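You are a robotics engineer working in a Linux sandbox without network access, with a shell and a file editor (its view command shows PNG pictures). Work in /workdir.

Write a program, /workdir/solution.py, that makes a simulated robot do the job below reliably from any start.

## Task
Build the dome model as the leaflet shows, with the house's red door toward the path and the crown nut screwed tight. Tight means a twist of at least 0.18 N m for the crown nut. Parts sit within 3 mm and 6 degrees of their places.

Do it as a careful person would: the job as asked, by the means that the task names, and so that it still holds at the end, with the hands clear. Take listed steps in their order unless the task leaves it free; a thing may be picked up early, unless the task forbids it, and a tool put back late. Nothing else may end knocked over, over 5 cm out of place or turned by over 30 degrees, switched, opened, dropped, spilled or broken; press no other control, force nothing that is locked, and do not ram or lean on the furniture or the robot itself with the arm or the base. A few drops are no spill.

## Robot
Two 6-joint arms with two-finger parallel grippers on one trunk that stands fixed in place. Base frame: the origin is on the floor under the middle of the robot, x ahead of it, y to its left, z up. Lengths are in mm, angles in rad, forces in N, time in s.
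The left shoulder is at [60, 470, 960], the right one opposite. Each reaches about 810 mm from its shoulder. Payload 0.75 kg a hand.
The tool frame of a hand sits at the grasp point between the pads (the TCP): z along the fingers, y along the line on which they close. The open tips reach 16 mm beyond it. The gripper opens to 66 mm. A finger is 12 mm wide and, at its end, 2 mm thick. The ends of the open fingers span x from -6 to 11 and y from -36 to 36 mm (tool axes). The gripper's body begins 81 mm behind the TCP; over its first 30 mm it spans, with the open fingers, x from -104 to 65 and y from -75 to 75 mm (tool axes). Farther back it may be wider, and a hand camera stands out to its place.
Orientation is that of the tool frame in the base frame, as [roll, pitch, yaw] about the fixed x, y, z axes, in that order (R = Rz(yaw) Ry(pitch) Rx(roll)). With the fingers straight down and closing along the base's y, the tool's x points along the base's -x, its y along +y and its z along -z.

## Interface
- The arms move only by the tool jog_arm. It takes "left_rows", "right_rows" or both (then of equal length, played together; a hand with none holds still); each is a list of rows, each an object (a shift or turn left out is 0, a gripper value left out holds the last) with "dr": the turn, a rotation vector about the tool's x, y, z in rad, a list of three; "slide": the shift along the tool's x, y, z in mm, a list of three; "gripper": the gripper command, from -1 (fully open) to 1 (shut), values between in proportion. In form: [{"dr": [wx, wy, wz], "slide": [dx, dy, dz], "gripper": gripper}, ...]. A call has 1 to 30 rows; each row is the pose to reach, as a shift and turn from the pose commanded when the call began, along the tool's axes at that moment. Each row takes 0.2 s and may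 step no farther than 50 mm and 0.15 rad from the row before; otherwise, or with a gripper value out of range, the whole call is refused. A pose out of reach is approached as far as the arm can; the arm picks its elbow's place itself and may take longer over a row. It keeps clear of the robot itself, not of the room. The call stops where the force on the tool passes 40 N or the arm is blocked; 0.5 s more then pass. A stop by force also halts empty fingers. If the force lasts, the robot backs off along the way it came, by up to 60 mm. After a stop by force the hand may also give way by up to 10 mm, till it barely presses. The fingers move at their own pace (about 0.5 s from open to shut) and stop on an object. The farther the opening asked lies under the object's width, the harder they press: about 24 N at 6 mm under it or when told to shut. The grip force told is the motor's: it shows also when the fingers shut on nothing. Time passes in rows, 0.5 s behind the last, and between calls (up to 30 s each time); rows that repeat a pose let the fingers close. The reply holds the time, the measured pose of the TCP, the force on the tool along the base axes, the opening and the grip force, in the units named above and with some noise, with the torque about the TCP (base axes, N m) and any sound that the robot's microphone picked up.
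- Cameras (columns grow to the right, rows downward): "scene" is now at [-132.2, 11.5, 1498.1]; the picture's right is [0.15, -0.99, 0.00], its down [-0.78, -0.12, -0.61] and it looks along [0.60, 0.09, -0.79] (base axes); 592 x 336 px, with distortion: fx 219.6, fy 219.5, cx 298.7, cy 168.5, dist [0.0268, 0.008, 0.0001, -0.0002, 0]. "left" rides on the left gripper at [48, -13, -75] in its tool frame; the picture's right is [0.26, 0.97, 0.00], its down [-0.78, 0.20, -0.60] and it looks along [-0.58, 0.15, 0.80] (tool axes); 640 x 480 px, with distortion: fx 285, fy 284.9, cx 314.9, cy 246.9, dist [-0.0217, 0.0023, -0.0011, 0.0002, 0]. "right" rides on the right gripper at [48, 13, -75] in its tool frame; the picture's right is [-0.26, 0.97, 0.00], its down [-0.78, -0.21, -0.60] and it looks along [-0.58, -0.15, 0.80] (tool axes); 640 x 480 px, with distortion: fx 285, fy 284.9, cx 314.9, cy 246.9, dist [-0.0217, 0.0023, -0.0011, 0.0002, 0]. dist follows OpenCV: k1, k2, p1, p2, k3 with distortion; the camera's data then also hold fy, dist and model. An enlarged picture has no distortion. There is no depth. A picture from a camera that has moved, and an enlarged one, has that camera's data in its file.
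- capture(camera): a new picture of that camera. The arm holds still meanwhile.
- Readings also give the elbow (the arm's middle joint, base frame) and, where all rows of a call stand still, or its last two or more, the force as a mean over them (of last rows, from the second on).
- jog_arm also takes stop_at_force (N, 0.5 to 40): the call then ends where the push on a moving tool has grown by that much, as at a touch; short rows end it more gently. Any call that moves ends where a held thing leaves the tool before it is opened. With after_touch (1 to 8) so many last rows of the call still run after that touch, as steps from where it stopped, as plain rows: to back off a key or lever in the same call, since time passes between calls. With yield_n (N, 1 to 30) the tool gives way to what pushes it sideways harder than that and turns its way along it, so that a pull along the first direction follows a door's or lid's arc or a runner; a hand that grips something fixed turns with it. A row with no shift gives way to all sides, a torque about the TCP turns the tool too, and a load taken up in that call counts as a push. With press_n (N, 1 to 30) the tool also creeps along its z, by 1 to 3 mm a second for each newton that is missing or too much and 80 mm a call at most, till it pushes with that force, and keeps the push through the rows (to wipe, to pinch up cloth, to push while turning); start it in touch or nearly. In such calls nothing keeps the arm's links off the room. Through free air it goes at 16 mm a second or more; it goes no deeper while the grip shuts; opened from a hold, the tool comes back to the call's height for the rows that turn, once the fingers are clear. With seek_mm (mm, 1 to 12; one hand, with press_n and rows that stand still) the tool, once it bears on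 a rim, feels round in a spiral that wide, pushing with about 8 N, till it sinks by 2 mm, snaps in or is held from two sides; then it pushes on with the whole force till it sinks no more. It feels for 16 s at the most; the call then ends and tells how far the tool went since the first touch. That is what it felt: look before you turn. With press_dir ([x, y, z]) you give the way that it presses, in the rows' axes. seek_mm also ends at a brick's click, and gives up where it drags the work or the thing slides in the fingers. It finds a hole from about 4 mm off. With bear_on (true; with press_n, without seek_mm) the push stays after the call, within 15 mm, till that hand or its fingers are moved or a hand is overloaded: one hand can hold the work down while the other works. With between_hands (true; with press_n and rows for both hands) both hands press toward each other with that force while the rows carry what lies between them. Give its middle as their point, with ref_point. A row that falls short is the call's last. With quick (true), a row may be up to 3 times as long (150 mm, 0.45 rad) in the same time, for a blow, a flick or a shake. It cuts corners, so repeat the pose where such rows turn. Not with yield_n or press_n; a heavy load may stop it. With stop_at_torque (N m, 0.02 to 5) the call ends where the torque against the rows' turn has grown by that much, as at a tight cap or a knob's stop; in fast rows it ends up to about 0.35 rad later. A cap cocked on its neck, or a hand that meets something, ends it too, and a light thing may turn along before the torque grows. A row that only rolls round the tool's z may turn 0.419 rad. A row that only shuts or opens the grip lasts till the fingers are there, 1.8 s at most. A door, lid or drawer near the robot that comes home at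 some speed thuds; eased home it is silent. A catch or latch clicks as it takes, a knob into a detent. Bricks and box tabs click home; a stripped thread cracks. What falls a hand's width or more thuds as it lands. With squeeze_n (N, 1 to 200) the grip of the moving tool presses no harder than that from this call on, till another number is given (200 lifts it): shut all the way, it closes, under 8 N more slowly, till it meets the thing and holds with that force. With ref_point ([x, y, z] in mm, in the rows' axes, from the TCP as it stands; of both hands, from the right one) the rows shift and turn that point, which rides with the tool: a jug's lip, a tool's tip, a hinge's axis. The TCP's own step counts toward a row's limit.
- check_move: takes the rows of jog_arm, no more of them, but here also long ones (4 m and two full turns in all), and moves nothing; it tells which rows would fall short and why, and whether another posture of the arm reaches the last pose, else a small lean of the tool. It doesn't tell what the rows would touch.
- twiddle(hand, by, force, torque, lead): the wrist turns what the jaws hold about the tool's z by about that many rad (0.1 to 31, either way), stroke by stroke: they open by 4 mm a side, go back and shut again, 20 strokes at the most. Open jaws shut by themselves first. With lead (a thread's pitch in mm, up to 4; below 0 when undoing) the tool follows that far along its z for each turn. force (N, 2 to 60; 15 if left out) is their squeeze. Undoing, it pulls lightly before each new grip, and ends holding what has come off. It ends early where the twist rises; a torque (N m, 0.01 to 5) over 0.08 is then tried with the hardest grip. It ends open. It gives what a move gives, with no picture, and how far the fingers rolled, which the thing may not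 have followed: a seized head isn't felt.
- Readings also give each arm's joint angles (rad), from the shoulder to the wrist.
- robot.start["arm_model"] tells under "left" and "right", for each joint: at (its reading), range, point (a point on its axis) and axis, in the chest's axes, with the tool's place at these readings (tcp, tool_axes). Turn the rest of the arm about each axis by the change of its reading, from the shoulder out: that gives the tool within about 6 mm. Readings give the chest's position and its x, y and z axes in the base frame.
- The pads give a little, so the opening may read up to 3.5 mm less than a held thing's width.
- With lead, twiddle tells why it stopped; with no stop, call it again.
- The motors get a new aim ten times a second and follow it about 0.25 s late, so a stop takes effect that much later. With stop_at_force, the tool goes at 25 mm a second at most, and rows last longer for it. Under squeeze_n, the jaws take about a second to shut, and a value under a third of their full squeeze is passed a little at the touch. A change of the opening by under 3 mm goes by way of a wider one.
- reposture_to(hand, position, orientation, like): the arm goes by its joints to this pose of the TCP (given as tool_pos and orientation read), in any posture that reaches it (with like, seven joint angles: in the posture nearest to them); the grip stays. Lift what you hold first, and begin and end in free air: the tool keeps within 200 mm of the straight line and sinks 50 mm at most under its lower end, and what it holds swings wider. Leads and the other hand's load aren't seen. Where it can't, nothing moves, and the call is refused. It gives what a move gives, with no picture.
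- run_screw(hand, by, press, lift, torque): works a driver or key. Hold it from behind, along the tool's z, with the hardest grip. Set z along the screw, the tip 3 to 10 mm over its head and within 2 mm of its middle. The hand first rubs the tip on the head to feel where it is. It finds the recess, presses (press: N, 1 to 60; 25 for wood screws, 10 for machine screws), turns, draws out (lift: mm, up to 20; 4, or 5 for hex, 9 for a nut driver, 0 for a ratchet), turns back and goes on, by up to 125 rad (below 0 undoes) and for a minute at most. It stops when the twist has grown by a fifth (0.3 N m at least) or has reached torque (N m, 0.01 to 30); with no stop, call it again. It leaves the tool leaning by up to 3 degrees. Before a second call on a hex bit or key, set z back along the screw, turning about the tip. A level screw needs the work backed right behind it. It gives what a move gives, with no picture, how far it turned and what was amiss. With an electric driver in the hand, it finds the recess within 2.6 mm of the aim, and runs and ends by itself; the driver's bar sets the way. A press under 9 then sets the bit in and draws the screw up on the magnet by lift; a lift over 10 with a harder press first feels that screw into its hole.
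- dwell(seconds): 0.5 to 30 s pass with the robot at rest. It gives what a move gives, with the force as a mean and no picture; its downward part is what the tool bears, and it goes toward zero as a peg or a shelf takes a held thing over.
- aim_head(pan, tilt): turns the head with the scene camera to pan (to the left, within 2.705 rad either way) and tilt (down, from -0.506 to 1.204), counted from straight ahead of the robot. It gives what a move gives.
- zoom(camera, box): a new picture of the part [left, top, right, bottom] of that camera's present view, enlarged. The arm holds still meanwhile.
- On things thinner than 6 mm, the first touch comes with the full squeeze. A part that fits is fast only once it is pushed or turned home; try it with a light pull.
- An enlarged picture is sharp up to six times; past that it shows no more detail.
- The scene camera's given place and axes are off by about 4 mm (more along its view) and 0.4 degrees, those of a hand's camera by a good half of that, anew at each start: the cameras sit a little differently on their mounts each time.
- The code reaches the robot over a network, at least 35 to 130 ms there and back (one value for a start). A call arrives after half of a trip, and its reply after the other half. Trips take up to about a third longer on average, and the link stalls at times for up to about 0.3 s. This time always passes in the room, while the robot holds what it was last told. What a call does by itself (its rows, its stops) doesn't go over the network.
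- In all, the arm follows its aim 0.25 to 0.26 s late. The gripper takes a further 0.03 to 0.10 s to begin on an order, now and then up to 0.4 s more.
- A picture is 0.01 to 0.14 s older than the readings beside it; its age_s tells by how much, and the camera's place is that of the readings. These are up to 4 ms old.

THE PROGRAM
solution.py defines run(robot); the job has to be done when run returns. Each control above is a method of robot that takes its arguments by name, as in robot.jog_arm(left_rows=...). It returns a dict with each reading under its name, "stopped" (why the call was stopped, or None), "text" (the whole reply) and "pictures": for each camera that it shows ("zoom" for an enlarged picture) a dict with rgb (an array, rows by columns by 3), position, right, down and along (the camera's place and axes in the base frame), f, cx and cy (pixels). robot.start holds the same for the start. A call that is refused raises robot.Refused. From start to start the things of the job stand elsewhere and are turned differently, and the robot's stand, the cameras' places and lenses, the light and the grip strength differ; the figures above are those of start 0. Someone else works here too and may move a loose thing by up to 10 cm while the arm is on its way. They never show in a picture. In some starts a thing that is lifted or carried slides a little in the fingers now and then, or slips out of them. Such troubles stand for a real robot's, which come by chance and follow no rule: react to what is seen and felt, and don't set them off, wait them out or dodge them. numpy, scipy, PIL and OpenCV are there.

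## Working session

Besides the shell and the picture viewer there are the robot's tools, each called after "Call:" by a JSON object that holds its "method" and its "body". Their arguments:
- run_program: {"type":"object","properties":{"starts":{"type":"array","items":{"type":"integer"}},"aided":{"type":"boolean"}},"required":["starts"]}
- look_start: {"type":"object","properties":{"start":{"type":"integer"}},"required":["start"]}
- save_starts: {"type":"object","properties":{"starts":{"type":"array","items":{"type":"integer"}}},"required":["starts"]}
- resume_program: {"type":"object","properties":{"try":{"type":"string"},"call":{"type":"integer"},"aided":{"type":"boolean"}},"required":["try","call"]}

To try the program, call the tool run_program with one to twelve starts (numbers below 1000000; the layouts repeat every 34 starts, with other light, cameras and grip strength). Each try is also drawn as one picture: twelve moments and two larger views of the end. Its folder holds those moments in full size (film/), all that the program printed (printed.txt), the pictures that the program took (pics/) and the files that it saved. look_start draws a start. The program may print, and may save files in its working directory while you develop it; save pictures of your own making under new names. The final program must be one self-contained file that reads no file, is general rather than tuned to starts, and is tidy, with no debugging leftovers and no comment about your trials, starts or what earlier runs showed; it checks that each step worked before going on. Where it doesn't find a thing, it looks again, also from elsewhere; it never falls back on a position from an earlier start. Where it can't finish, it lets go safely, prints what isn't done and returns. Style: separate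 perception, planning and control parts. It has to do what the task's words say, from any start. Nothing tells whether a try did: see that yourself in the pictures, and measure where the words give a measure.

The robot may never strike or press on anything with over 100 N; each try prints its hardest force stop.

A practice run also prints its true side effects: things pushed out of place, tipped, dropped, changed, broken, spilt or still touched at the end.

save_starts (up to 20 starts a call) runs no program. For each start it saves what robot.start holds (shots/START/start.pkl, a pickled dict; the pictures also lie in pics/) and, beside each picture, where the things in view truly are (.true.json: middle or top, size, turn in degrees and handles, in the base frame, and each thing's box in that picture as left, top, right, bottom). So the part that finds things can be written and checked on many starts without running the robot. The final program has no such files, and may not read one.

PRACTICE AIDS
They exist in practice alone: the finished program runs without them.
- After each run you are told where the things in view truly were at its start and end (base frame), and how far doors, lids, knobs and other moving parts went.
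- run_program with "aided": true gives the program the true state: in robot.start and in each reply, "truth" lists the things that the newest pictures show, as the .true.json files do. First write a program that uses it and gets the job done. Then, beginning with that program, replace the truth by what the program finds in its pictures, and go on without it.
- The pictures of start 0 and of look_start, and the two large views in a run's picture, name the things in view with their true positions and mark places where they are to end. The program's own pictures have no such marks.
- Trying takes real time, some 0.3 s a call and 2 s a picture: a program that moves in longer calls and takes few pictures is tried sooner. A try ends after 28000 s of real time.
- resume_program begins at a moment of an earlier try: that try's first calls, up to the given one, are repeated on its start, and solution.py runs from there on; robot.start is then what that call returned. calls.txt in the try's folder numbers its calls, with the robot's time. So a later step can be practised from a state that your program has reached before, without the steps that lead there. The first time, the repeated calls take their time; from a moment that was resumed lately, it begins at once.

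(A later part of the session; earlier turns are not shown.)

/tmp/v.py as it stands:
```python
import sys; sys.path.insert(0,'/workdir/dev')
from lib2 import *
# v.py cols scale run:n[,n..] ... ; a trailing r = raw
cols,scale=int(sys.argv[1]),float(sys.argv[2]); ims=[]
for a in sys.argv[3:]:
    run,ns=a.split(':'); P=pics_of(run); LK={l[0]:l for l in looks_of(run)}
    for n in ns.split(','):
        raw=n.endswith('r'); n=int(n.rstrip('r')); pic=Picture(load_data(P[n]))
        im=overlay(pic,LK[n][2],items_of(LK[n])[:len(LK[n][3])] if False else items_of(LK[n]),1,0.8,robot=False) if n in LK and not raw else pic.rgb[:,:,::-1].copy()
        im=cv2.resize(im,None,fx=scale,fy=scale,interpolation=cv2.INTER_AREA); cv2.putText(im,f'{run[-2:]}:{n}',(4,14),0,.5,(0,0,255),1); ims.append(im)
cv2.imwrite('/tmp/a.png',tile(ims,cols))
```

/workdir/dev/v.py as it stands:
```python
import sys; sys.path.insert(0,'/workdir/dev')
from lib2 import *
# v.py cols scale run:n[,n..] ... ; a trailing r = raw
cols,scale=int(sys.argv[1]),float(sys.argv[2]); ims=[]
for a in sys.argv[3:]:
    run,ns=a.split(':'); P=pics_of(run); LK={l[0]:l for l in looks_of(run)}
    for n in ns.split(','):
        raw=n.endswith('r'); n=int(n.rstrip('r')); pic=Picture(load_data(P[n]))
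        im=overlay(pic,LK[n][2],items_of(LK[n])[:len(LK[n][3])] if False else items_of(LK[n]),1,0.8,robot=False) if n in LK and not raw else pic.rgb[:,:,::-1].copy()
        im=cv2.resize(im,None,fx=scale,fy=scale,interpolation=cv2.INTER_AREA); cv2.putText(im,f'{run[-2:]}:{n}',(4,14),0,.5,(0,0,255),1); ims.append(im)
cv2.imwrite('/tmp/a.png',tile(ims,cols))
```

```bash
cd /workdir; awk '/checkpoint.*crown nut/{f=1} f' runs/037_start50/log.txt | cut -c1-200 | grep -v "look scene\|stroke" | head -50; echo; grep -n "!!\|checkpoint" runs/037_start43/log.txt
```

```text
== checkpoint 539 crown nut
   [541] look left: base:0.67/265 rack:0.75/142 hoop:0.77/120 rib:0.57/69 rib:0.73/62 rib:0.76/49 rib:0.77/47 mast:0.70/34 roof:0.71/15 tree:0.75/14 house:0.44/13
   [543] look right: base:0.69/267 hoop:0.77/120 rib:0.73/56 rib:0.73/53 rib:0.72/48 rack:0.62/47 rib:0.79/45 mast:0.65/34 roof:0.67/14 tree:0.66/11
   [544] look left: base:0.67/274 hoop:0.80/215 rib:0.57/118 rib:0.76/100 rib:0.83/78 rib:0.75/76 mast:0.78/52 tree:0.84/20 roof:0.85/19 rib:0.74/15
   [545] look right: base:0.68/264 hoop:0.77/207 rib:0.72/91 rib:0.76/90 rib:0.81/85 rib:0.74/84 mast:0.69/53 roof:0.85/22 tree:0.74/19
   inspect house 0.20 roof 0.16 right tree 0.15 left tree 0.03 mast 0.06 rib 1 0.14 rib 2 0.35 rib 3 0.25 rib 4 0.09 rib 5 0.13 rib 6 0.11 hoop 0.42
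[547] step nut pick 0.37 right [ 0.    0.   17.17] 25.8 1.0s
   [549] look right: nut:0.83/53
   [552] look right: nut:0.00/95
!! [552] Setback: the right hand lost sight of the nut
== checkpoint 552 recover
   [561] admit scene nut False [1.]
   [562] admit scene nut False [1.]
   [564] admit scene nut False [-0.34]
   [565] admit scene nut False [-0.1]
   [566] admit scene nut False [-0.14]
   [567] admit scene nut False [-0.28]
   [569] admit scene nut False [0.38]
   [570] admit scene nut False [-0.16]
   [571] admit scene nut False [-0.35]
   [572] admit scene nut True [0.76] [ 350.45 -386.28  748.91] [ 0. -0.  1.] 1
   [574] look right: base:0.62/152 rib:0.81/10
   [575] admit right nut True [0.8 0.8] [ 350.82 -385.72  748.48] [-0.  0.  1.] 0
== checkpoint 575 crown nut
   [577] look left: base:0.68/263 rack:0.74/145 hoop:0.75/122 rib:0.56/70 rib:0.76/63 rib:0.74/45 rib:0.73/44 mast:0.69/35 house:0.44/15 roof:0.70/14 nut:0.46/14
   [579] look right: base:0.74/257 hoop:0.77/126 rack:0.58/66 rib:0.73/61 rib:0.69/57 rib:0.74/46 rib:0.76/42 mast:0.67/37 house:0.52/17 tree:0.62/14 roof:0.68/13
   [580] look left: base:0.65/280 hoop:0.80/216 rib:0.55/114 rib:0.80/105 rib:0.81/83 rib:0.75/80 mast:0.72/55 roof:0.81/23 rib:0.77/17 tree:0.80/16
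   [581] look right: base:0.73/261 hoop:0.79/213 rib:0.75/101 rib:0.78/98 rib:0.79/85 rib:0.73/77 mast:0.73/56 roof:0.83/20 tree:0.80/17 rib:0.76/15 rib:0.78/14
   inspect house 0.20 roof 0.16 right tree 0.03 left tree 0.07 mast 0.04 rib 1 0.16 rib 2 0.37 rib 3 0.22 rib 4 0.32 rib 5 0.12 rib 6 0.09 hoop 0.53
[583] step nut pick 0.38 right [-0.   -0.   17.75] 25.8 1.1s
   [586] look right: nut:0.83/52
   [589] look right: nut:0.83/82
   [592] grip 24.5 25.8 26.1 [-0.31 -0.06 -0.33  0.06 -0.22  0.02]
   [594] look right: nut:0.79/61
   in hand True [-0.46 -0.08 -0.11  0.13 -0.01  0.14] w 24.5
[594] step nut set in -0.17 0.1s
   [597] look right: nut:0.71/61 base:0.87/49
   in hand True [-0.36 -0.13  0.25 -0.19  1.19 -0.35] w 23.5
   [599] look left: base:0.76/248 hoop:0.85/165 rib:0.68/58 mast:0.77/50 rib:0.83/48 nut:0.73/40 roof:0.56/39 rib:0.80/33 rib:0.80/27 tree:0.84/18 rib:0.86/14 house:0.49/12
   [601] look right: base:0.85/60 mast:0.77/59 nut:0.68/55
   [602] look left: nut:0.72/125 mast:0.72/93 base:0.81/32
   [602] measure [-1.99 -0.48 25.76  0.29  0.64 -0.24] stray 2.0 
   [608] line_up [-0.62  0.31 10.33  0.13  0.05  0.  ] stray 0.7 
   [609] enter [ 0.05 -0.4   0.22  0.19  0.05  0.15] stray 0.4 True
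   [611] look right: nut:0.69/40 mast:0.74/36 base:0.81/24
   [612] look left: nut:0.72/76 base:0.70/58 mast:0.78/54
   [612] measure [ 0.05 -0.27 -0.15  0.44  0.17  0.53] stray 0.3 
   [612] seat [ 0.05 -0.27 -0.15  0.44  0.17  0.53] stray 0.3 True
   [615] look right: nut:0.80/75 base:0.82/72 mast:0.80/49
   [616] look left: base:0.83/90 nut:0.83/78 mast:0.86/61

40:== checkpoint 57 house
64:== checkpoint 84 roof
89:== checkpoint 117 right tree
116:== checkpoint 153 left tree
142:== checkpoint 186 mast
167:== checkpoint 215 rib 1
200:== checkpoint 260 rib 2
241:== checkpoint 318 rib 3
274:== checkpoint 364 rib 4
299:== checkpoint 395 rib 5
313:!! [419] Setback: the right fingers did not close on the rib as planned
314:== checkpoint 419 recover
321:== checkpoint 430 rib 5
327:!! [441] Setback: the right fingers did not close on the rib as planned
328:== checkpoint 441 recover
335:== checkpoint 453 rib 5
341:!! [464] Setback: the right fingers did not close on the rib as planned
342:== checkpoint 464 recover
349:== checkpoint 475 rib 5
386:!! [525] Setback: the rib does not go in
387:== checkpoint 525 recover
394:== checkpoint 537 rib 5
423:!! [574] Setback: the rib does not go in
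424:== checkpoint 574 recover
431:== checkpoint 585 rib 5
460:== checkpoint 619 rib 6
485:== checkpoint 650 hoop
510:== checkpoint 679 crown nut
540:== checkpoint 716 screw
630:== checkpoint 874 screw
631:!! [876] The model is built and the crown nut is tight.
```

```bash
cd /workdir; cat src/f_belief.py
```

```text
# =============================================================================
# Perception: what is known about the arms, the cameras and the things
# =============================================================================

def spread(shift, turn):
    """Standard deviations of a twist; each argument is one number or three, the turn in degrees."""
    return np.concatenate([np.broadcast_to(shift, 3), np.broadcast_to(turn, 3) * DEG])


class Frame:
    """A pose that is known in a parent frame, up to a small twist."""

    def __init__(self, parent, local, index):
        self.parent, self.local, self.index = parent, local, index

    @property
    def pose(self):
        return self.local if self.parent is None else self.parent.pose @ self.local

    def jacobian(self, size):
        """The twist of this frame, in its own axes, for each unknown."""
        J = np.zeros((6, size)) if self.parent is None else adjoint(inv(self.local)) @ self.parent.jacobian(size)
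        J[:, self.index] += np.eye(6)
        return J

    def state(self):
        return self.local

    def restore(self, state, step):
        self.local = state @ from_twist(step[self.index])


class Thing(Frame):
    """A frame with a shape. It counts as long as it is found, together with all that it stands on."""

    def __init__(self, parent, local, index, shape):
        super().__init__(parent, local, index)
        self.shape, self.mesh, self.found = shape, shape.mesh, False

    @property
    def carriers(self):
        return [self.parent, *self.parent.carriers] if isinstance(self.parent, Thing) else []

    @property
    def known(self):
        return all(thing.found for thing in [self, *self.carriers])

    @property
    def middle(self):
        return apply(self.pose, self.shape.centre)


class ArmFrame:
    """Where a tool truly is: its joints differ from their readings by an offset, a sag and some play."""

    OFFSET = np.array([0.9, 0.6, 0.6, 2.5, 1.8, 3.0]) * DEG
    SAG = np.array([0, 0.003, 0.004, 0.01, 0.015, 0.01])
    PLAY = np.array([1.3, 1.3, 1.6, 2.5, 2.5, 2.5]) * 1e-3

    def __init__(self, side, index):
        self.side, self.index = side, index
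        self.errors = np.zeros((3, 6))
        self.read = self.load = None
        self.width = 66.0

    def error(self, load):
        return self.errors[0] + self.errors[1] * load + self.errors[2]

    @property
    def joints(self):
        return self.read + self.error(self.load)

    @property
    def pose(self):
        return tool_pose(self.side, self.joints)

    def reading_for(self, joints):
        """What the motors read when the joints truly stand so."""
        return joints - self.error(arm_load(self.side, joints))

    def jacobian(self, size):
        J, A = np.zeros((6, size)), arm_jacobian(self.side, self.joints)
        J[:, self.index] = np.hstack([A, A * self.load, A])
        return J

    def state(self):
        return self.errors

    def restore(self, state, step):
        self.errors = state + step[self.index].reshape(3, 6)


class Belief:
    """A Kalman filter over all frames."""

    def __init__(self, start, lenses):
        self.frames = []
        self.P = np.zeros((0, 0))
        self.arms, self.cameras, self.mounts, self.biases = {}, {}, {}, {}
        for side in SIDES:
            arm = self.arms[side] = ArmFrame(side, self.grow(np.r_[ArmFrame.OFFSET, ArmFrame.SAG, ArmFrame.PLAY]))
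            self.frames.append(arm)
            T, told = read_pose(start, side), lenses[side].told
            self.mounts[side] = pose(CAMERA_AT[side], (inv(T) @ told)[:3, :3])
            self.biases[side] = told[:3, 3] - apply(T, CAMERA_AT[side])
            self.cameras[side] = self.add(arm)
            self.put(self.cameras[side], arm, self.mounts[side], spread(3.0, 0.25))
        self.cameras["scene"], self.table = self.add(None), self.add(None)
        self.kit = [self.add(self.table, shape) for shape in KIT]
        self.base, self.rack = self.kit[:2]
        for k, rib in enumerate(self.all_of(RIB)):
            self.put(rib, self.rack, pose((0, (k - 2.5) * RACK_PITCH, PLATE), rot_z(np.pi)), spread((1, 1, 0.3), 1))
        self.take_readings(start)

    @property
    def things(self):
        return [thing for thing in self.kit if thing.known]

    @property
    def missing(self):
        return [thing for thing in self.kit if not thing.found]

    def all_of(self, shape):
        return [thing for thing in self.kit if thing.shape is shape]

    def grow(self, sigmas):
        size = len(self.P)
        self.P = np.pad(self.P, (0, len(sigmas)))
        index = np.arange(size, len(self.P))
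        self.P[index, index] = np.square(sigmas)
        return index

    def add(self, parent, shape=None):
        index = self.grow(np.zeros(6))
        frame = Frame(parent, np.eye(4), index) if shape is None else Thing(parent, np.eye(4), index, shape)
        self.frames.append(frame)
        return frame

    def mount_scene(self, lens):
        self.mounts["scene"] = lens.told
        self.put(self.cameras["scene"], None, lens.told, spread((4, 4, 6), 0.45))

    def put(self, frame, parent, local, sigmas):
        """Forgets what was known of a frame and gives it a new pose."""
        frame.parent, frame.local, frame.found = parent, local, True
        self.P[frame.index] = self.P[:, frame.index] = 0
        self.loosen(frame, sigmas)

    def loosen(self, frame, sigmas, at=None):
        """Lets a frame have moved by so much, along the axes of a pose in it."""
        A = np.eye(6) if at is None else adjoint(at)
        self.P[np.ix_(frame.index, frame.index)] += (A * np.square(sigmas)) @ A.T

    def tie(self, frame, other, shares):
        """Lets a frame share the error of another, along some of its axes."""
        F = np.eye(len(self.P))
        F[frame.index] += np.diag(shares) @ adjoint(inv(frame.pose) @ other.pose) @ other.jacobian(len(F))
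        self.P = F @ self.P @ F.T

    def unsettle(self):
        """Doubts what has been learnt about the offsets of the joints."""
        for arm in self.arms.values():
            self.P[arm.index[:6], arm.index[:6]] += (0.4 * ArmFrame.OFFSET) ** 2

    def attach(self, frame, parent):
        """Hands a frame over to another parent, where it is."""
        F = np.eye(len(self.P))
        F[frame.index] = self.relative(frame, parent)
        frame.parent, frame.local = parent, inv(parent.pose) @ frame.pose
        self.P = F @ self.P @ F.T

    def lose(self, thing):
        if thing.parent in self.arms.values():
            self.attach(thing, self.table)
        thing.found = False

    def held(self, arm):
        return [thing for thing in self.things if thing.parent is arm]

    def relative(self, frame, other):
        """The twist of a frame against another, in its own axes, for each unknown."""
        size = len(self.P)
        return frame.jacobian(size) - adjoint(inv(frame.pose) @ other.pose) @ other.jacobian(size)

    def covariance(self, frame, other, point=(0, 0, 0)):
        """Covariance, along the base axes, of a point of a frame against another frame."""
        J = frame.pose[:3, :3] @ np.c_[np.eye(3), -skew(point)] @ self.relative(frame, other)
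        return J @ self.P @ J.T

    def doubt(self, frame, other, point=(0, 0, 0)):
        """Its standard deviation in the worst direction."""
        return float(np.sqrt(max(np.linalg.eigvalsh(self.covariance(frame, other, point))[-1], 0)))

    def take_readings(self, reply):
        """Follows the arms to their new readings; the farther they went, the less is known of their play."""
        for side, arm in self.arms.items():
            read = solve_joints(side, read_pose(reply, side))
            if arm.read is not None:
                moved = np.abs(read - arm.read).max()
                kept, play = np.exp(-moved / 0.8 - 0.03 * min(moved / 0.01, 1)), arm.index[12:]
                arm.errors = arm.errors * [[1], [1], [kept]]
                self.P[play] *= kept
                self.P[:, play] *= kept
                self.P[play, play] += (1 - kept ** 2) * ArmFrame.PLAY ** 2
            arm.read, arm.load, arm.width = read, arm_load(side, read), float(reply[side + "_width"])

    def take_camera(self, name, picture):
        """Gives the pose of a picture in its camera's frame; an arm may have crept since its reading."""
        told = self.mounts[name]
        if name in self.arms:
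            arm = self.arms[name]
            T = tool_pose(name, arm.read)
            told = T @ told
            arm.read = solve_joints(name, shifted(T, picture.told[:3, 3] - told[:3, 3] - self.biases[name]))
        return pose(R=told[:3, :3].T @ picture.told[:3, :3])

    def snapshot(self):
        return [frame.state() for frame in self.frames]

    def restore(self, snapshot, step=None):
        step = np.zeros(len(self.P)) if step is None else step
        for frame, state in zip(self.frames, snapshot):
            frame.restore(state, step)

    def robot_items(self):
        """The meshes of both arms with their poses; a camera's own housing comes under its name."""
        items = []
        for side, arm in self.arms.items():
            T = arm.pose
            items += [(FINGERS[sign], T @ pose((0, sign * arm.width / 2, 0)), None) for sign in (1, -1)]
            items += [(HAND_MESH, T, None), (CAMERA_MESH[side], T, side)]
            items += [(LINK_MESH, link, None) for link in link_poses(side, arm.joints)]
        return items

    def items(self, camera_name):
        """All that a camera may see."""
        return ([(thing.mesh, thing.pose) for thing in self.things]
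                + [(mesh, T) for mesh, T, owner in self.robot_items() if owner != camera_name])


def read_pose(reply, side):
    return pose(reply[side + "_tool_pos"], Rotation.from_euler("xyz", reply[side + "_orientation"]).as_matrix())


# =============================================================================
# Perception: fitting the belief to a picture
# =============================================================================

LEAST_QUALITY = {NUT.mesh: 0.25, HOUSE.mesh: 0.35, TREE.mesh: 0.35}


class Finger:
    """A finger as something to be fitted."""

    def __init__(self, arm, sign):
        self.arm, self.mesh, self.local = arm, FINGERS[sign], pose((0, sign * arm.width / 2, 0))

    @property
    def pose(self):
        return self.arm.pose @ self.local

    def jacobian(self, size):
        return adjoint(inv(self.local)) @ self.arm.jacobian(size)


class Match:
    """The edges of one thing in one picture, and how they move with the unknowns."""

    def __init__(self, fit, drawing, thing):
        self.thing = thing
        self.T = inv(fit.camera_pose) @ thing.pose
        self.edges = Edges(drawing, thing.mesh, self.T)
        self.link = fit.belief.relative(thing, fit.camera)
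        self.quality = self.overall = 0.0
        if len(self.edges):
            self.J = self.edges.jacobian(self.T)[1]
            self.middle = self.edges.points.mean(0)

    def __len__(self):
        return len(self.edges)

    @property
    def good(self):
        return self.quality > LEAST_QUALITY.get(self.thing.mesh, 0.45)

    def plain_count(self):
        return int(self.edges.plain.sum())

    def pixel_doubt(self, P):
        """Standard deviation of the edges' offsets in the picture."""
        variance = np.einsum("ni,ij,nj->n", self.J, self.link @ P @ self.link.T, self.J)
        return float(np.sqrt(max(np.percentile(variance, 85), 0)))

    def shift_link(self):
        """The shift of the thing's middle in the picture, for each unknown."""
        x, y, z = apply(self.T, self.middle)
        lens = self.edges.picture.f / z * np.array([[1, 0, -x / z], [0, 1, -y / z]])
        return lens @ self.T[:3, :3] @ np.c_[np.eye(3), -skew(self.middle)] @ self.link

    def best_shift(self, mean, covariance):
        """Slides the edges over the picture; gives the best shift, its step and how well it matched."""
        edges = self.edges
        reach = np.minimum(3.5 * np.sqrt(np.diag(covariance)) + 2, 160)
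        step = max(1.5, reach.max() / 22)
        shifts = np.stack(np.meshgrid(*[np.arange(-r, r + step, step) for r in reach]), -1).reshape(-1, 2)
        penalty = np.einsum("ni,ij,nj->n", shifts, np.linalg.inv(covariance + np.eye(2)), shifts)
        shifts, penalty = shifts[penalty < 13] + mean, penalty[penalty < 13]
        chosen = np.flatnonzero(edges.plain) if self.plain_count() >= 15 else np.arange(len(edges))
        chosen = chosen[::1 + len(chosen) // 110]
        at, gap = edges.pixel[chosen, None] + shifts, edges.normal[chosen, None] * (0.7 * step + 1.5)
        score = edges.strength(edges.picture.colours(at - gap), edges.picture.colours(at + gap), chosen).mean(0)
        best = np.argmax(score - 0.008 * penalty)
        return shifts[best], step, score[best]

    def information(self, step, sigma):
        """What the edges say about the unknowns after a step; errors that all edges share limit it."""
        gap, weight = settle(self.J @ (self.link @ step), self.places, self.strengths, sigma)
        plain = self.edges.plain
        self.overall = float(weight.mean())
        self.quality = float(weight[plain].mean()) if plain.sum() >= 10 else self.overall
        weight = weight * np.where(plain, 1, 0.5) / max(sigma, 1.0) ** 2
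        H, b = self.J.T @ (self.J * weight[:, None]), self.J.T @ (weight * gap)
        seen = apply(self.T, self.middle)
        ray, distance = self.T[:3, :3].T @ unit(seen), norm(seen)
        shared = np.diag(spread(np.hypot(0.08, 0.2 * distance / self.edges.picture.f), 0.12) ** 2)
        shared[:3, :3] += np.outer(ray, ray) * (distance * (0.001 + 0.25 / (self.edges.pixel.std(0).max() + 1))) ** 2
        A = adjoint(pose(self.middle))
        damp = np.linalg.inv(np.eye(6) + H @ A @ shared @ A.T)
        return self.link.T @ damp @ H @ self.link, self.link.T @ damp @ b


class Fit:
    """Corrects the belief by one picture; results holds the match of each thing in view."""

    def __init__(self, belief, name, picture):
        self.belief, self.name, self.picture = belief, name, picture
        self.camera, self.turn = belief.cameras[name], belief.take_camera(name, picture)
        self.results = {}

    @property
    def camera_pose(self):
        return self.camera.pose @ self.turn

    def matches(self, things):
        drawing = Drawing(self.picture, self.camera_pose, self.belief.items(self.name))
        found = [Match(self, drawing, thing) for thing in things if self.in_view(thing)]
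        return sorted([match for match in found if len(match) >= 14], key=lambda match: -match.plain_count())

    def in_view(self, thing):
        points = apply(inv(self.camera_pose) @ thing.pose, thing.mesh.points)
        pixels = self.picture.project(points[points[:, 2] > NEAR])
        return len(pixels) > 0 and np.all(pixels.max(0) > 0) and np.all(pixels.min(0) < self.picture.size)

    def slide(self, matches):
        """A first, coarse step; gives it with the covariance that is left."""
        step, P = np.zeros(len(self.belief.P)), self.belief.P
        for match in matches:
            link = match.shift_link()
            covariance = link @ P @ link.T
            if np.trace(covariance) > 5:
                shift, grain, score = match.best_shift(link @ step, covariance)
                if score > 0.25:
                    gain = P @ link.T @ np.linalg.inv(covariance + np.eye(2) * (0.5 * grain + 0.7) ** 2)
                    step, P = step + gain @ (shift - link @ step), P - gain @ link @ P
        return step, P

    def refine(self, matches, step, P):
        """Pulls the edges onto their matches; gives the whole step and the covariance that is left."""
        prior, more = self.belief.P, np.zeros(len(step))
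        for match in matches:
            match.reach = int(np.clip(3 * match.pixel_doubt(P) + 2, 4, 24))
            match.places, match.strengths = match.edges.search(match.reach)
        for share in (1, 0.8, 0.6, 0.45, 0.3, 0.15, 0, 0):
            H, b = np.zeros_like(prior), np.zeros(len(step))
            for match in matches:
                more_H, more_b = match.information(more, 0.9 * (match.reach / 1.6) ** share)
                H, b = H + more_H, b + more_b
            P = np.linalg.solve(np.eye(len(H)) + prior @ H, prior)
            more = P @ (b + H @ (step + more)) - step
        return step + more, (P + P.T) / 2, max(np.abs(m.J @ (m.link @ more)).max() for m in matches)

    def run(self, things, rounds=4):
        belief, before = self.belief, self.belief.snapshot()
        matches = self.matches(things)
        step, P = self.slide(matches)
        stale = step.any()
        for _ in range(rounds):
            if stale:
                belief.restore(before, step)
                matches = self.matches(things)
            if not matches:
                break
            step, P, moved = self.refine(matches, step, P)
            if moved < 3:
                break
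            stale = True
        self.results.update({match.thing: match for match in matches})
        good = [match.thing for match in matches if match.good]
        if good and len(good) == len(matches):
            belief.restore(before, step)
            belief.P = P
            return self
        belief.restore(before)
        return self.run(good, rounds) if good else self

    def blotchiness(self, thing):
        """How far a thing's pixels are from the colours and the shading that its faces should have."""
        mesh, picture = thing.mesh, self.picture
        drawing = Drawing(picture, self.camera_pose, [(mesh, thing.pose), *self.belief.items(self.name)])
        shown = cv2.erode((drawing.item[drawing.face] == 0).astype(np.uint8), np.ones((3, 3))) > 0
        faces, colours = drawing.face[shown] - 1, picture.smooth[shown] * picture.gain
        if len(faces) < 20:
            return 1.0
        materials, light = mesh.materials[faces], light_of(colours)
        terms = np.c_[materials[:, None] == np.unique(materials), mesh.normals[faces]]
        shading = light - terms @ np.linalg.lstsq(terms, light, rcond=None)[0]
        hues = hue_of(colours) - HUES[materials]
        return float(np.sqrt(np.mean(shading ** 2 + 0.2 * ((hues - np.median(hues, axis=0)) ** 2).sum(1))))

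    def surroundings(self, thing):
        """The colours, as they are in the picture, of the table round a thing."""
        edges = self.results[thing].edges
        sides = edges.pixel[:, None] + np.array([-8, -5, 5, 8])[:, None] * edges.normal[:, None]
        return self.picture.colours(sides)[np.repeat(~edges.hues.any(2), 2, axis=1)] / self.picture.gain

    def showed(self, thing, least):
        """The thing should show with at least so many plain edge points."""
        return thing in self.results and self.results[thing].plain_count() >= least

    def saw(self, thing, least=20):
        return self.showed(thing, least) and self.results[thing].good

    def missed(self, thing, least=25):
        """The thing should have shown, and there is hardly a trace of it."""
        return self.showed(thing, least) and self.results[thing].quality < 0.17
```

```bash
cd /workdir; grep -n -B12 -A22 "left the tool" runs/037_start50/log.txt | grep -v "look scene" | cut -c1-200 | head -60; sed -n '299,460p' runs/037_start43/log.txt | grep -v "look scene" | cut -c1-170 | grep -v "look left: base\|look right: base" | head -120
```

```text
351-   [479] look right: base:0.66/280 rib:0.81/143 mast:0.83/85
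352-   placed rib 6 [-0.47 -0.1  -0.2  -0.29  0.25 -0.17] misfit 0.15
353-== checkpoint 479 hoop
356-[481] step hoop pick 0.79 right [-54.17  93.83  11.  ] 7.3 0.8s
357-   [483] look right: hoop:0.77/182 base:0.46/69
358-   [486] look right: hoop:0.85/183
359-   [488] grip 5.2 7.3 26.1 [-0.52  0.99  0.07  0.09 -0.25  0.49]
360-   [490] look right: hoop:0.86/118
361-   in hand True [ 0.65 -0.72  0.36  0.07  0.09 -0.12] w 5.2
362-[490] step hoop set in -0.00 0.0s
363:   [492] ! stopped in row 10 (right hand): the held thing left the tool; the commanded pose is now the measured one
364:!! [492] Setback: the right arm stopped: stopped in row 10 (right hand): the held thing left the tool; the commanded pose is now the measured one
365-== checkpoint 492 recover
368-   [499] admit scene hoop True [1.] [ 527.87 -328.57  743.16] [-0.  0.  1.] -1
369-   [501] look right: 
370-   [502] admit right hoop True [0.43 0.43] [ 525.5  -327.64  745.64] [-0. -0.  1.] -1
371-   [504] look left: base:0.69/279 rack:0.74/157 rib:0.58/87 rib:0.66/78 hoop:0.82/59 rib:0.77/52 rib:0.68/50 mast:0.72/37 house:0.49/15 roof:0.75/14 tree:0.72/12
372-   [506] look right: base:0.68/274 rack:0.69/124 rib:0.83/60 rib:0.79/49 rib:0.66/48 mast:0.72/44 rib:0.70/34 tree:0.78/30 rib:0.71/18 rib:0.58/18 roof:0.76/16 house:0.41/11
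373-   [507] look left: base:0.66/277 rib:0.53/137 rib:0.71/120 rib:0.81/93 rib:0.72/90 mast:0.78/66 roof:0.82/25 tree:0.78/19 rib:0.81/17 tree:0.73/15 rib:0.87/13
374-   [508] look right: base:0.68/286 rib:0.82/86 rib:0.83/86 rib:0.67/80 mast:0.76/71 rib:0.71/59 tree:0.80/47 rib:0.84/38 roof:0.77/35 rib:0.73/28 house:0.71/21 tree:0.73/14
375-   inspect house 0.21 roof 0.22 right tree 0.06 left tree 0.03 mast 0.07 rib 1 0.26 rib 2 0.28 rib 3 0.30 rib 4 0.05 rib 5 0.19 rib 6 0.08
376-== checkpoint 508 hoop
380-[511] step hoop pick 0.73 right [-104.66   28.04   11.  ] 7.3 0.7s
381-   [513] look right: hoop:0.77/171 base:0.66/112 rib:0.78/40 rib:0.79/38 tree:0.84/23 rack:0.74/20 rib:0.82/17
382-   [516] look right: hoop:0.86/190
383-   [518] grip 6.0 7.3 26.1 [-1.63 -1.33 -2.06  0.4  -0.15  0.07]
384-   [520] look right: hoop:0.87/129
385-   in hand True [-0.11  1.22  0.46 -0.41  0.08 -1.08] w 6.0
386-[520] step hoop set in -0.23 0.0s
== checkpoint 395 rib 5
[397] step rib pick 2.20 left [-73.8    0.   124.81] 6.0 0.7s
   [400] look left: rack:0.76/258 rib:0.82/54 rib:0.86/53
   [403] look left: rib:0.86/79
   [405] grip 4.8 6.0 32.9 [ 1.09 -0.17 -0.49 -0.08  0.41  0.38]
   [407] look left: rib:0.83/68
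   in hand True [ 0.92 -0.64  1.5  -0.34 -4.03 -2.85] w 4.8
[407] step rib hand over 1.83 right [-7.12  0.   55.76] 6.0 0.0s
   [410] look left: rib:0.56/32
   in hand True [ 0.34 -0.23  0.21  0.14 -0.16 -0.2 ] w 4.8
   [417] look right: rib:0.51/50
!! [419] Setback: the right fingers did not close on the rib as planned
== checkpoint 419 recover
   inspect house 0.23 roof 0.25 right tree 0.03 left tree 0.12 mast 0.12 rib 1 0.22 rib 2 0.18 rib 3 0.07 rib 4 0.26
== checkpoint 430 rib 5
[430] step rib hand over 2.63 right [-7.12  0.   55.76] 6.0 0.1s
   [432] look left: rib:0.47/45
   in hand True [ 0.37 -0.32 -0.54  0.23 -0.31  0.48] w 4.8
   [439] look right: rib:0.63/42
!! [441] Setback: the right fingers did not close on the rib as planned
== checkpoint 441 recover
   inspect house 0.19 roof 0.16 right tree 0.06 left tree 0.11 mast 0.10 rib 1 0.18 rib 2 0.16 rib 3 0.08 rib 4 0.32
== checkpoint 453 rib 5
[453] step rib hand over 3.31 right [-2.58  0.   39.93] 6.0 0.0s
   [455] look left: rib:0.49/47
   in hand True [-0.33  0.15 -0.24  0.34 -0.69  0.51] w 4.8
   [462] look right: rib:0.53/34
!! [464] Setback: the right fingers did not close on the rib as planned
== checkpoint 464 recover
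   inspect house 0.24 roof 0.33 right tree 0.06 left tree 0.10 mast 0.09 rib 1 0.26 rib 2 0.14 rib 3 0.06 rib 4 0.31
== checkpoint 475 rib 5
[475] step rib hand over 3.32 right [-33.12   0.    97.37] 6.0 0.0s
   [479] look left: rib:0.67/31
   in hand True [ 0.15 -0.17 -0.63  0.44  0.    0.97] w 4.8
   [484] look right: rib:0.56/83
   [486] grip 5.1 6.0 33.0 [ 0.62  1.69 -0.32  0.34  0.06 -0.68]
   [489] look right: rib:0.71/79
   in hand True [-4.22 -0.22  2.55 -1.32  6.25 -0.45] w 5.1
[489] step rib set in 1.57 0.0s
   in hand True [-0.99  0.19  0.89  0.71 -0.3  -0.24] w 5.1
   [499] measure [-3.97  1.01 35.12 -0.2   0.93 -0.07] stray 4.1 
   [501] line_up [-0.68 -0.35 18.24 -0.14 -0.03 -0.24] stray 0.8 
   [503] rock [ 0.31  1.83 15.38  0.05 -0.15 -0.26] stray 1.9 
   [503] enter [ 0.31  1.83 15.38  0.05 -0.15 -0.26] stray 1.9 False
   [506] measure [-2.67 -2.11 31.77 -1.6   1.54 -0.1 ] stray 3.4 
   [508] line_up [-0.65  0.3  18.5   0.32 -0.13  0.04] stray 0.7 
   [510] rock [ 0.86  1.9  15.08 -0.39 -0.11 -0.19] stray 2.4 
   [510] enter [ 0.86  1.9  15.08 -0.39 -0.11 -0.19] stray 2.4 False
   [513] measure [-5.17  0.12 31.83 -0.18  3.09  0.04] stray 5.2 
   [516] line_up [ 0.51 -0.03 16.99  0.2  -0.11 -0.14] stray 0.5 
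   [518] rock [ 0.54  2.39 13.72 -0.43 -0.26 -0.08] stray 2.8 
   [518] enter [ 0.54  2.39 13.72 -0.43 -0.26 -0.08] stray 2.8 False
   [521] measure [-4.79  0.53 33.35 -0.18  2.17  0.39] stray 4.8 
   [523] line_up [ 0.23  0.36 16.89  0.18 -0.29 -0.1 ] stray 0.4 
   [525] rock [-1.17  0.26 12.75 -0.22  0.19  0.21] stray 1.2 
   [525] enter [-1.17  0.26 12.75 -0.22  0.19  0.21] stray 1.2 False
!! [525] Setback: the rib does not go in
== checkpoint 525 recover
   inspect house 0.23 roof 0.17 right tree 0.04 left tree 0.14 mast 0.20 rib 1 0.07 rib 2 0.19 rib 3 0.05 rib 4 0.10
== checkpoint 537 rib 5
[537] step rib set in 2.29 0.0s
   in hand True [ 0.18 -0.02  0.34 -0.22  1.37 -0.66] w 5.1
   [546] measure [-0.18  0.47 33.29  0.2   0.43 -0.15] stray 0.5 
   [550] line_up [ 0.42 -0.45 16.59 -0.15 -0.1  -0.14] stray 0.6 
   [552] rock [-1.65  1.7  12.8  -0.16  0.08 -0.09] stray 2.4 
   [552] enter [-1.65  1.7  12.8  -0.16  0.08 -0.09] stray 2.4 False
   [555] measure [-3.09  0.49 32.57 -0.58  1.62  0.05] stray 3.1 
   [558] line_up [-0.59 -0.49 16.95 -0.2   0.01  0.14] stray 0.8 
   [560] rock [-3.5  -0.42 12.92 -0.06  0.13 -0.13] stray 3.5 
   [560] enter [-3.5  -0.42 12.92 -0.06  0.13 -0.13] stray 3.5 False
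   [563] measure [-3.35  1.01 33.92  1.27  2.17 -1.01] stray 3.5 
   [565] line_up [ 0.31  0.23 16.5   0.26  0.18  0.08] stray 0.4 
   [567] rock [-3.41  0.96 12.86 -0.12 -0.2  -0.02] stray 3.5 
   [567] enter [-3.41  0.96 12.86 -0.12 -0.2  -0.02] stray 3.5 False
   [570] measure [-2.13 -1.19 33.22 -1.02 -0.04  0.71] stray 2.4 
   [572] line_up [ 0.74  0.2  17.6  -0.14 -0.24  0.1 ] stray 0.8 
   [574] rock [-2.91  1.18 12.76  0.02  0.16 -0.16] stray 3.1 
   [574] enter [-2.91  1.18 12.76  0.02  0.16 -0.16] stray 3.1 False
!! [574] Setback: the rib does not go in
== checkpoint 574 recover
   inspect house 0.25 roof 0.18 right tree 0.13 left tree 0.10 mast 0.20 rib 1 0.05 rib 2 0.18 rib 3 0.07 rib 4 0.14
== checkpoint 585 rib 5
[585] step rib set in 2.99 0.1s
   in hand True [ 0.4  -0.26  0.16 -0.08  0.46 -0.34] w 5.1
   [594] measure [-3.02  0.2  31.62 -0.27  1.12 -0.61] stray 3.0 
   [596] line_up [ 0.39 -0.58 17.99 -0.11 -0.18 -0.1 ] stray 0.7 
   [598] rock [-4.97  0.97 12.02 -0.21  0.29 -0.1 ] stray 5.1 
   [598] enter [-4.97  0.97 12.02 -0.21  0.29 -0.1 ] stray 5.1 False
   [601] measure [-3.71  0.06 30.73 -0.13  1.71 -0.64] stray 3.7 
   [604] line_up [ 0.89  0.17 15.78  0.15 -0.23  0.04] stray 0.9 
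   [606] rock [-3.16  1.12 11.72 -0.32 -0.04 -0.24] stray 3.4 
   [606] enter [-3.16  1.12 11.72 -0.32 -0.04 -0.24] stray 3.4 False
   [609] measure [-19.87  -3.11  21.63  -1.41   9.54  -0.72] stray 20.1 
   [611] line_up [ 0.23 -0.48 17.54 -0.01 -0.04  0.19] stray 0.6 
   [612] enter [ 0.63 -0.32  7.97  0.06 -0.09  0.12] stray 0.7 True
   [615] measure [ 0.02  0.08  0.02 -0.04 -0.36 -0.28] stray 0.5 
   [615] seat [ 0.02  0.08  0.02 -0.04 -0.36 -0.28] stray 0.5 True
   placed rib 5 [-0.46 -0.16  0.04 -0.23  0.12 -0.05] misfit 0.13
== checkpoint 619 rib 6
```

```bash
cd /workdir; sed -n '299,362p' runs/037_start43/log.txt | grep -v "look scene" | cut -c1-150; python3 dev/v.py 3 0.66 037_start43:407,410,414,417,497,498,499,505,506
```

```text
== checkpoint 395 rib 5
[397] step rib pick 2.20 left [-73.8    0.   124.81] 6.0 0.7s
   [400] look left: rack:0.76/258 rib:0.82/54 rib:0.86/53
   [403] look left: rib:0.86/79
   [405] grip 4.8 6.0 32.9 [ 1.09 -0.17 -0.49 -0.08  0.41  0.38]
   [407] look left: rib:0.83/68
   in hand True [ 0.92 -0.64  1.5  -0.34 -4.03 -2.85] w 4.8
[407] step rib hand over 1.83 right [-7.12  0.   55.76] 6.0 0.0s
   [410] look left: rib:0.56/32
   in hand True [ 0.34 -0.23  0.21  0.14 -0.16 -0.2 ] w 4.8
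   [414] look right: base:0.72/294 rack:0.75/192 hoop:0.86/133 rib:0.84/56 rib:0.85/55 rib:0.48/29 tree:0.79/25 house:0.39/25 roof:0.55/25 tree:0.71/2
   [417] look right: rib:0.51/50
!! [419] Setback: the right fingers did not close on the rib as planned
== checkpoint 419 recover
   [428] look right: base:0.73/291 rack:0.67/107 rib:0.76/75 rib:0.82/55 mast:0.65/50 rib:0.58/50 house:0.40/32 roof:0.62/31 rib:0.78/28 tree:0.58/18
   [429] look right: base:0.68/287 rib:0.77/121 rib:0.85/90 mast:0.73/72 roof:0.78/45 rib:0.78/45 house:0.51/37 tree:0.74/22 rib:0.86/17 tree:0.74/14
   inspect house 0.23 roof 0.25 right tree 0.03 left tree 0.12 mast 0.12 rib 1 0.22 rib 2 0.18 rib 3 0.07 rib 4 0.26
== checkpoint 430 rib 5
[430] step rib hand over 2.63 right [-7.12  0.   55.76] 6.0 0.1s
   [432] look left: rib:0.47/45
   in hand True [ 0.37 -0.32 -0.54  0.23 -0.31  0.48] w 4.8
   [436] look right: base:0.74/288 rack:0.78/202 hoop:0.85/135 rib:0.85/62 rib:0.82/52 rib:0.51/29 tree:0.81/24 roof:0.70/24 tree:0.77/23 house:0.48/2
   [439] look right: rib:0.63/42
!! [441] Setback: the right fingers did not close on the rib as planned
== checkpoint 441 recover
   [451] look right: base:0.69/296 rack:0.69/100 rib:0.76/73 rib:0.83/54 rib:0.52/50 mast:0.68/45 house:0.41/30 roof:0.66/27 rib:0.77/26 tree:0.63/15
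   [452] look right: base:0.68/287 rib:0.77/123 rib:0.86/89 mast:0.75/70 rib:0.79/47 roof:0.76/46 house:0.55/36 tree:0.79/21 tree:0.73/15 rib:0.84/15
   inspect house 0.19 roof 0.16 right tree 0.06 left tree 0.11 mast 0.10 rib 1 0.18 rib 2 0.16 rib 3 0.08 rib 4 0.32
== checkpoint 453 rib 5
[453] step rib hand over 3.31 right [-2.58  0.   39.93] 6.0 0.0s
   [455] look left: rib:0.49/47
   in hand True [-0.33  0.15 -0.24  0.34 -0.69  0.51] w 4.8
   [459] look right: base:0.76/286 rack:0.75/137 hoop:0.85/108 rib:0.80/29 rib:0.53/27 roof:0.66/25 house:0.43/24 nut:0.85/24 rib:0.84/22 tree:0.76/21
   [462] look right: rib:0.53/34
!! [464] Setback: the right fingers did not close on the rib as planned
== checkpoint 464 recover
   [473] look right: base:0.73/295 rack:0.64/115 rib:0.76/73 rib:0.81/54 rib:0.59/51 mast:0.67/45 house:0.37/32 roof:0.61/30 rib:0.72/30 tree:0.58/16
   [474] look right: base:0.70/276 rib:0.78/121 rib:0.83/96 mast:0.72/79 house:0.52/51 rib:0.77/48 roof:0.76/45 tree:0.76/20 rib:0.86/15 tree:0.81/14
   inspect house 0.24 roof 0.33 right tree 0.06 left tree 0.10 mast 0.09 rib 1 0.26 rib 2 0.14 rib 3 0.06 rib 4 0.31
== checkpoint 475 rib 5
[475] step rib hand over 3.32 right [-33.12   0.    97.37] 6.0 0.0s
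   [479] look left: rib:0.67/31
   in hand True [ 0.15 -0.17 -0.63  0.44  0.    0.97] w 4.8
   [481] look right: base:0.66/246 rack:0.82/226 rib:0.66/53 mast:0.80/28 roof:0.51/24 rib:0.83/23 rib:0.81/20 house:0.37/19 rib:0.87/12
   [484] look right: rib:0.56/83
   [486] grip 5.1 6.0 33.0 [ 0.62  1.69 -0.32  0.34  0.06 -0.68]
   [489] look right: rib:0.71/79
   in hand True [-4.22 -0.22  2.55 -1.32  6.25 -0.45] w 5.1
[489] step rib set in 1.57 0.0s
   [493] look right: base:0.76/77 rib:0.63/61
   in hand True [-0.99  0.19  0.89  0.71 -0.3  -0.24] w 5.1
   [496] look left: base:0.73/308 rib:0.00/88 roof:0.72/66 mast:0.79/61 hoop:0.74/60 tree:0.83/29 rib:0.85/27 house:0.36/17 nut:0.72/17 tree:0.82/16 r
   [498] look right: base:0.72/105 rib:0.65/62 mast:0.86/32Traceback (most recent call last):
  File "/workdir/dev/v.py", line 8, in <module>
    raw=n.endswith('r'); n=int(n.rstrip('r')); pic=Picture(load_data(P[n]))
                                                                     ~^^^
KeyError: 497
```

View /tmp/a.png

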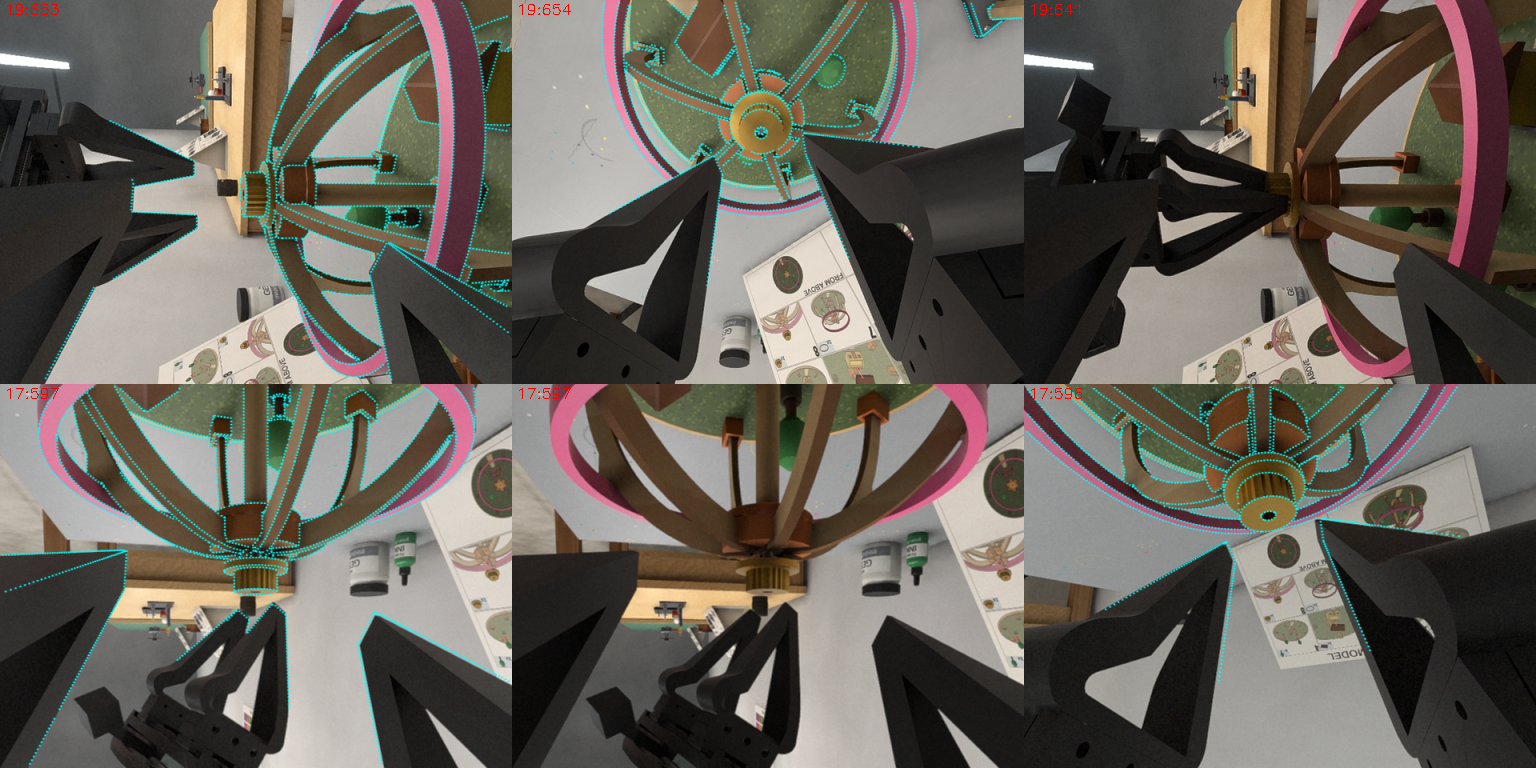

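```bash
cd /workdir; python3 dev/v.py 3 0.75 037_start43:403,407,410,414,417,489,496,498,499
```

```text
(no output)
```

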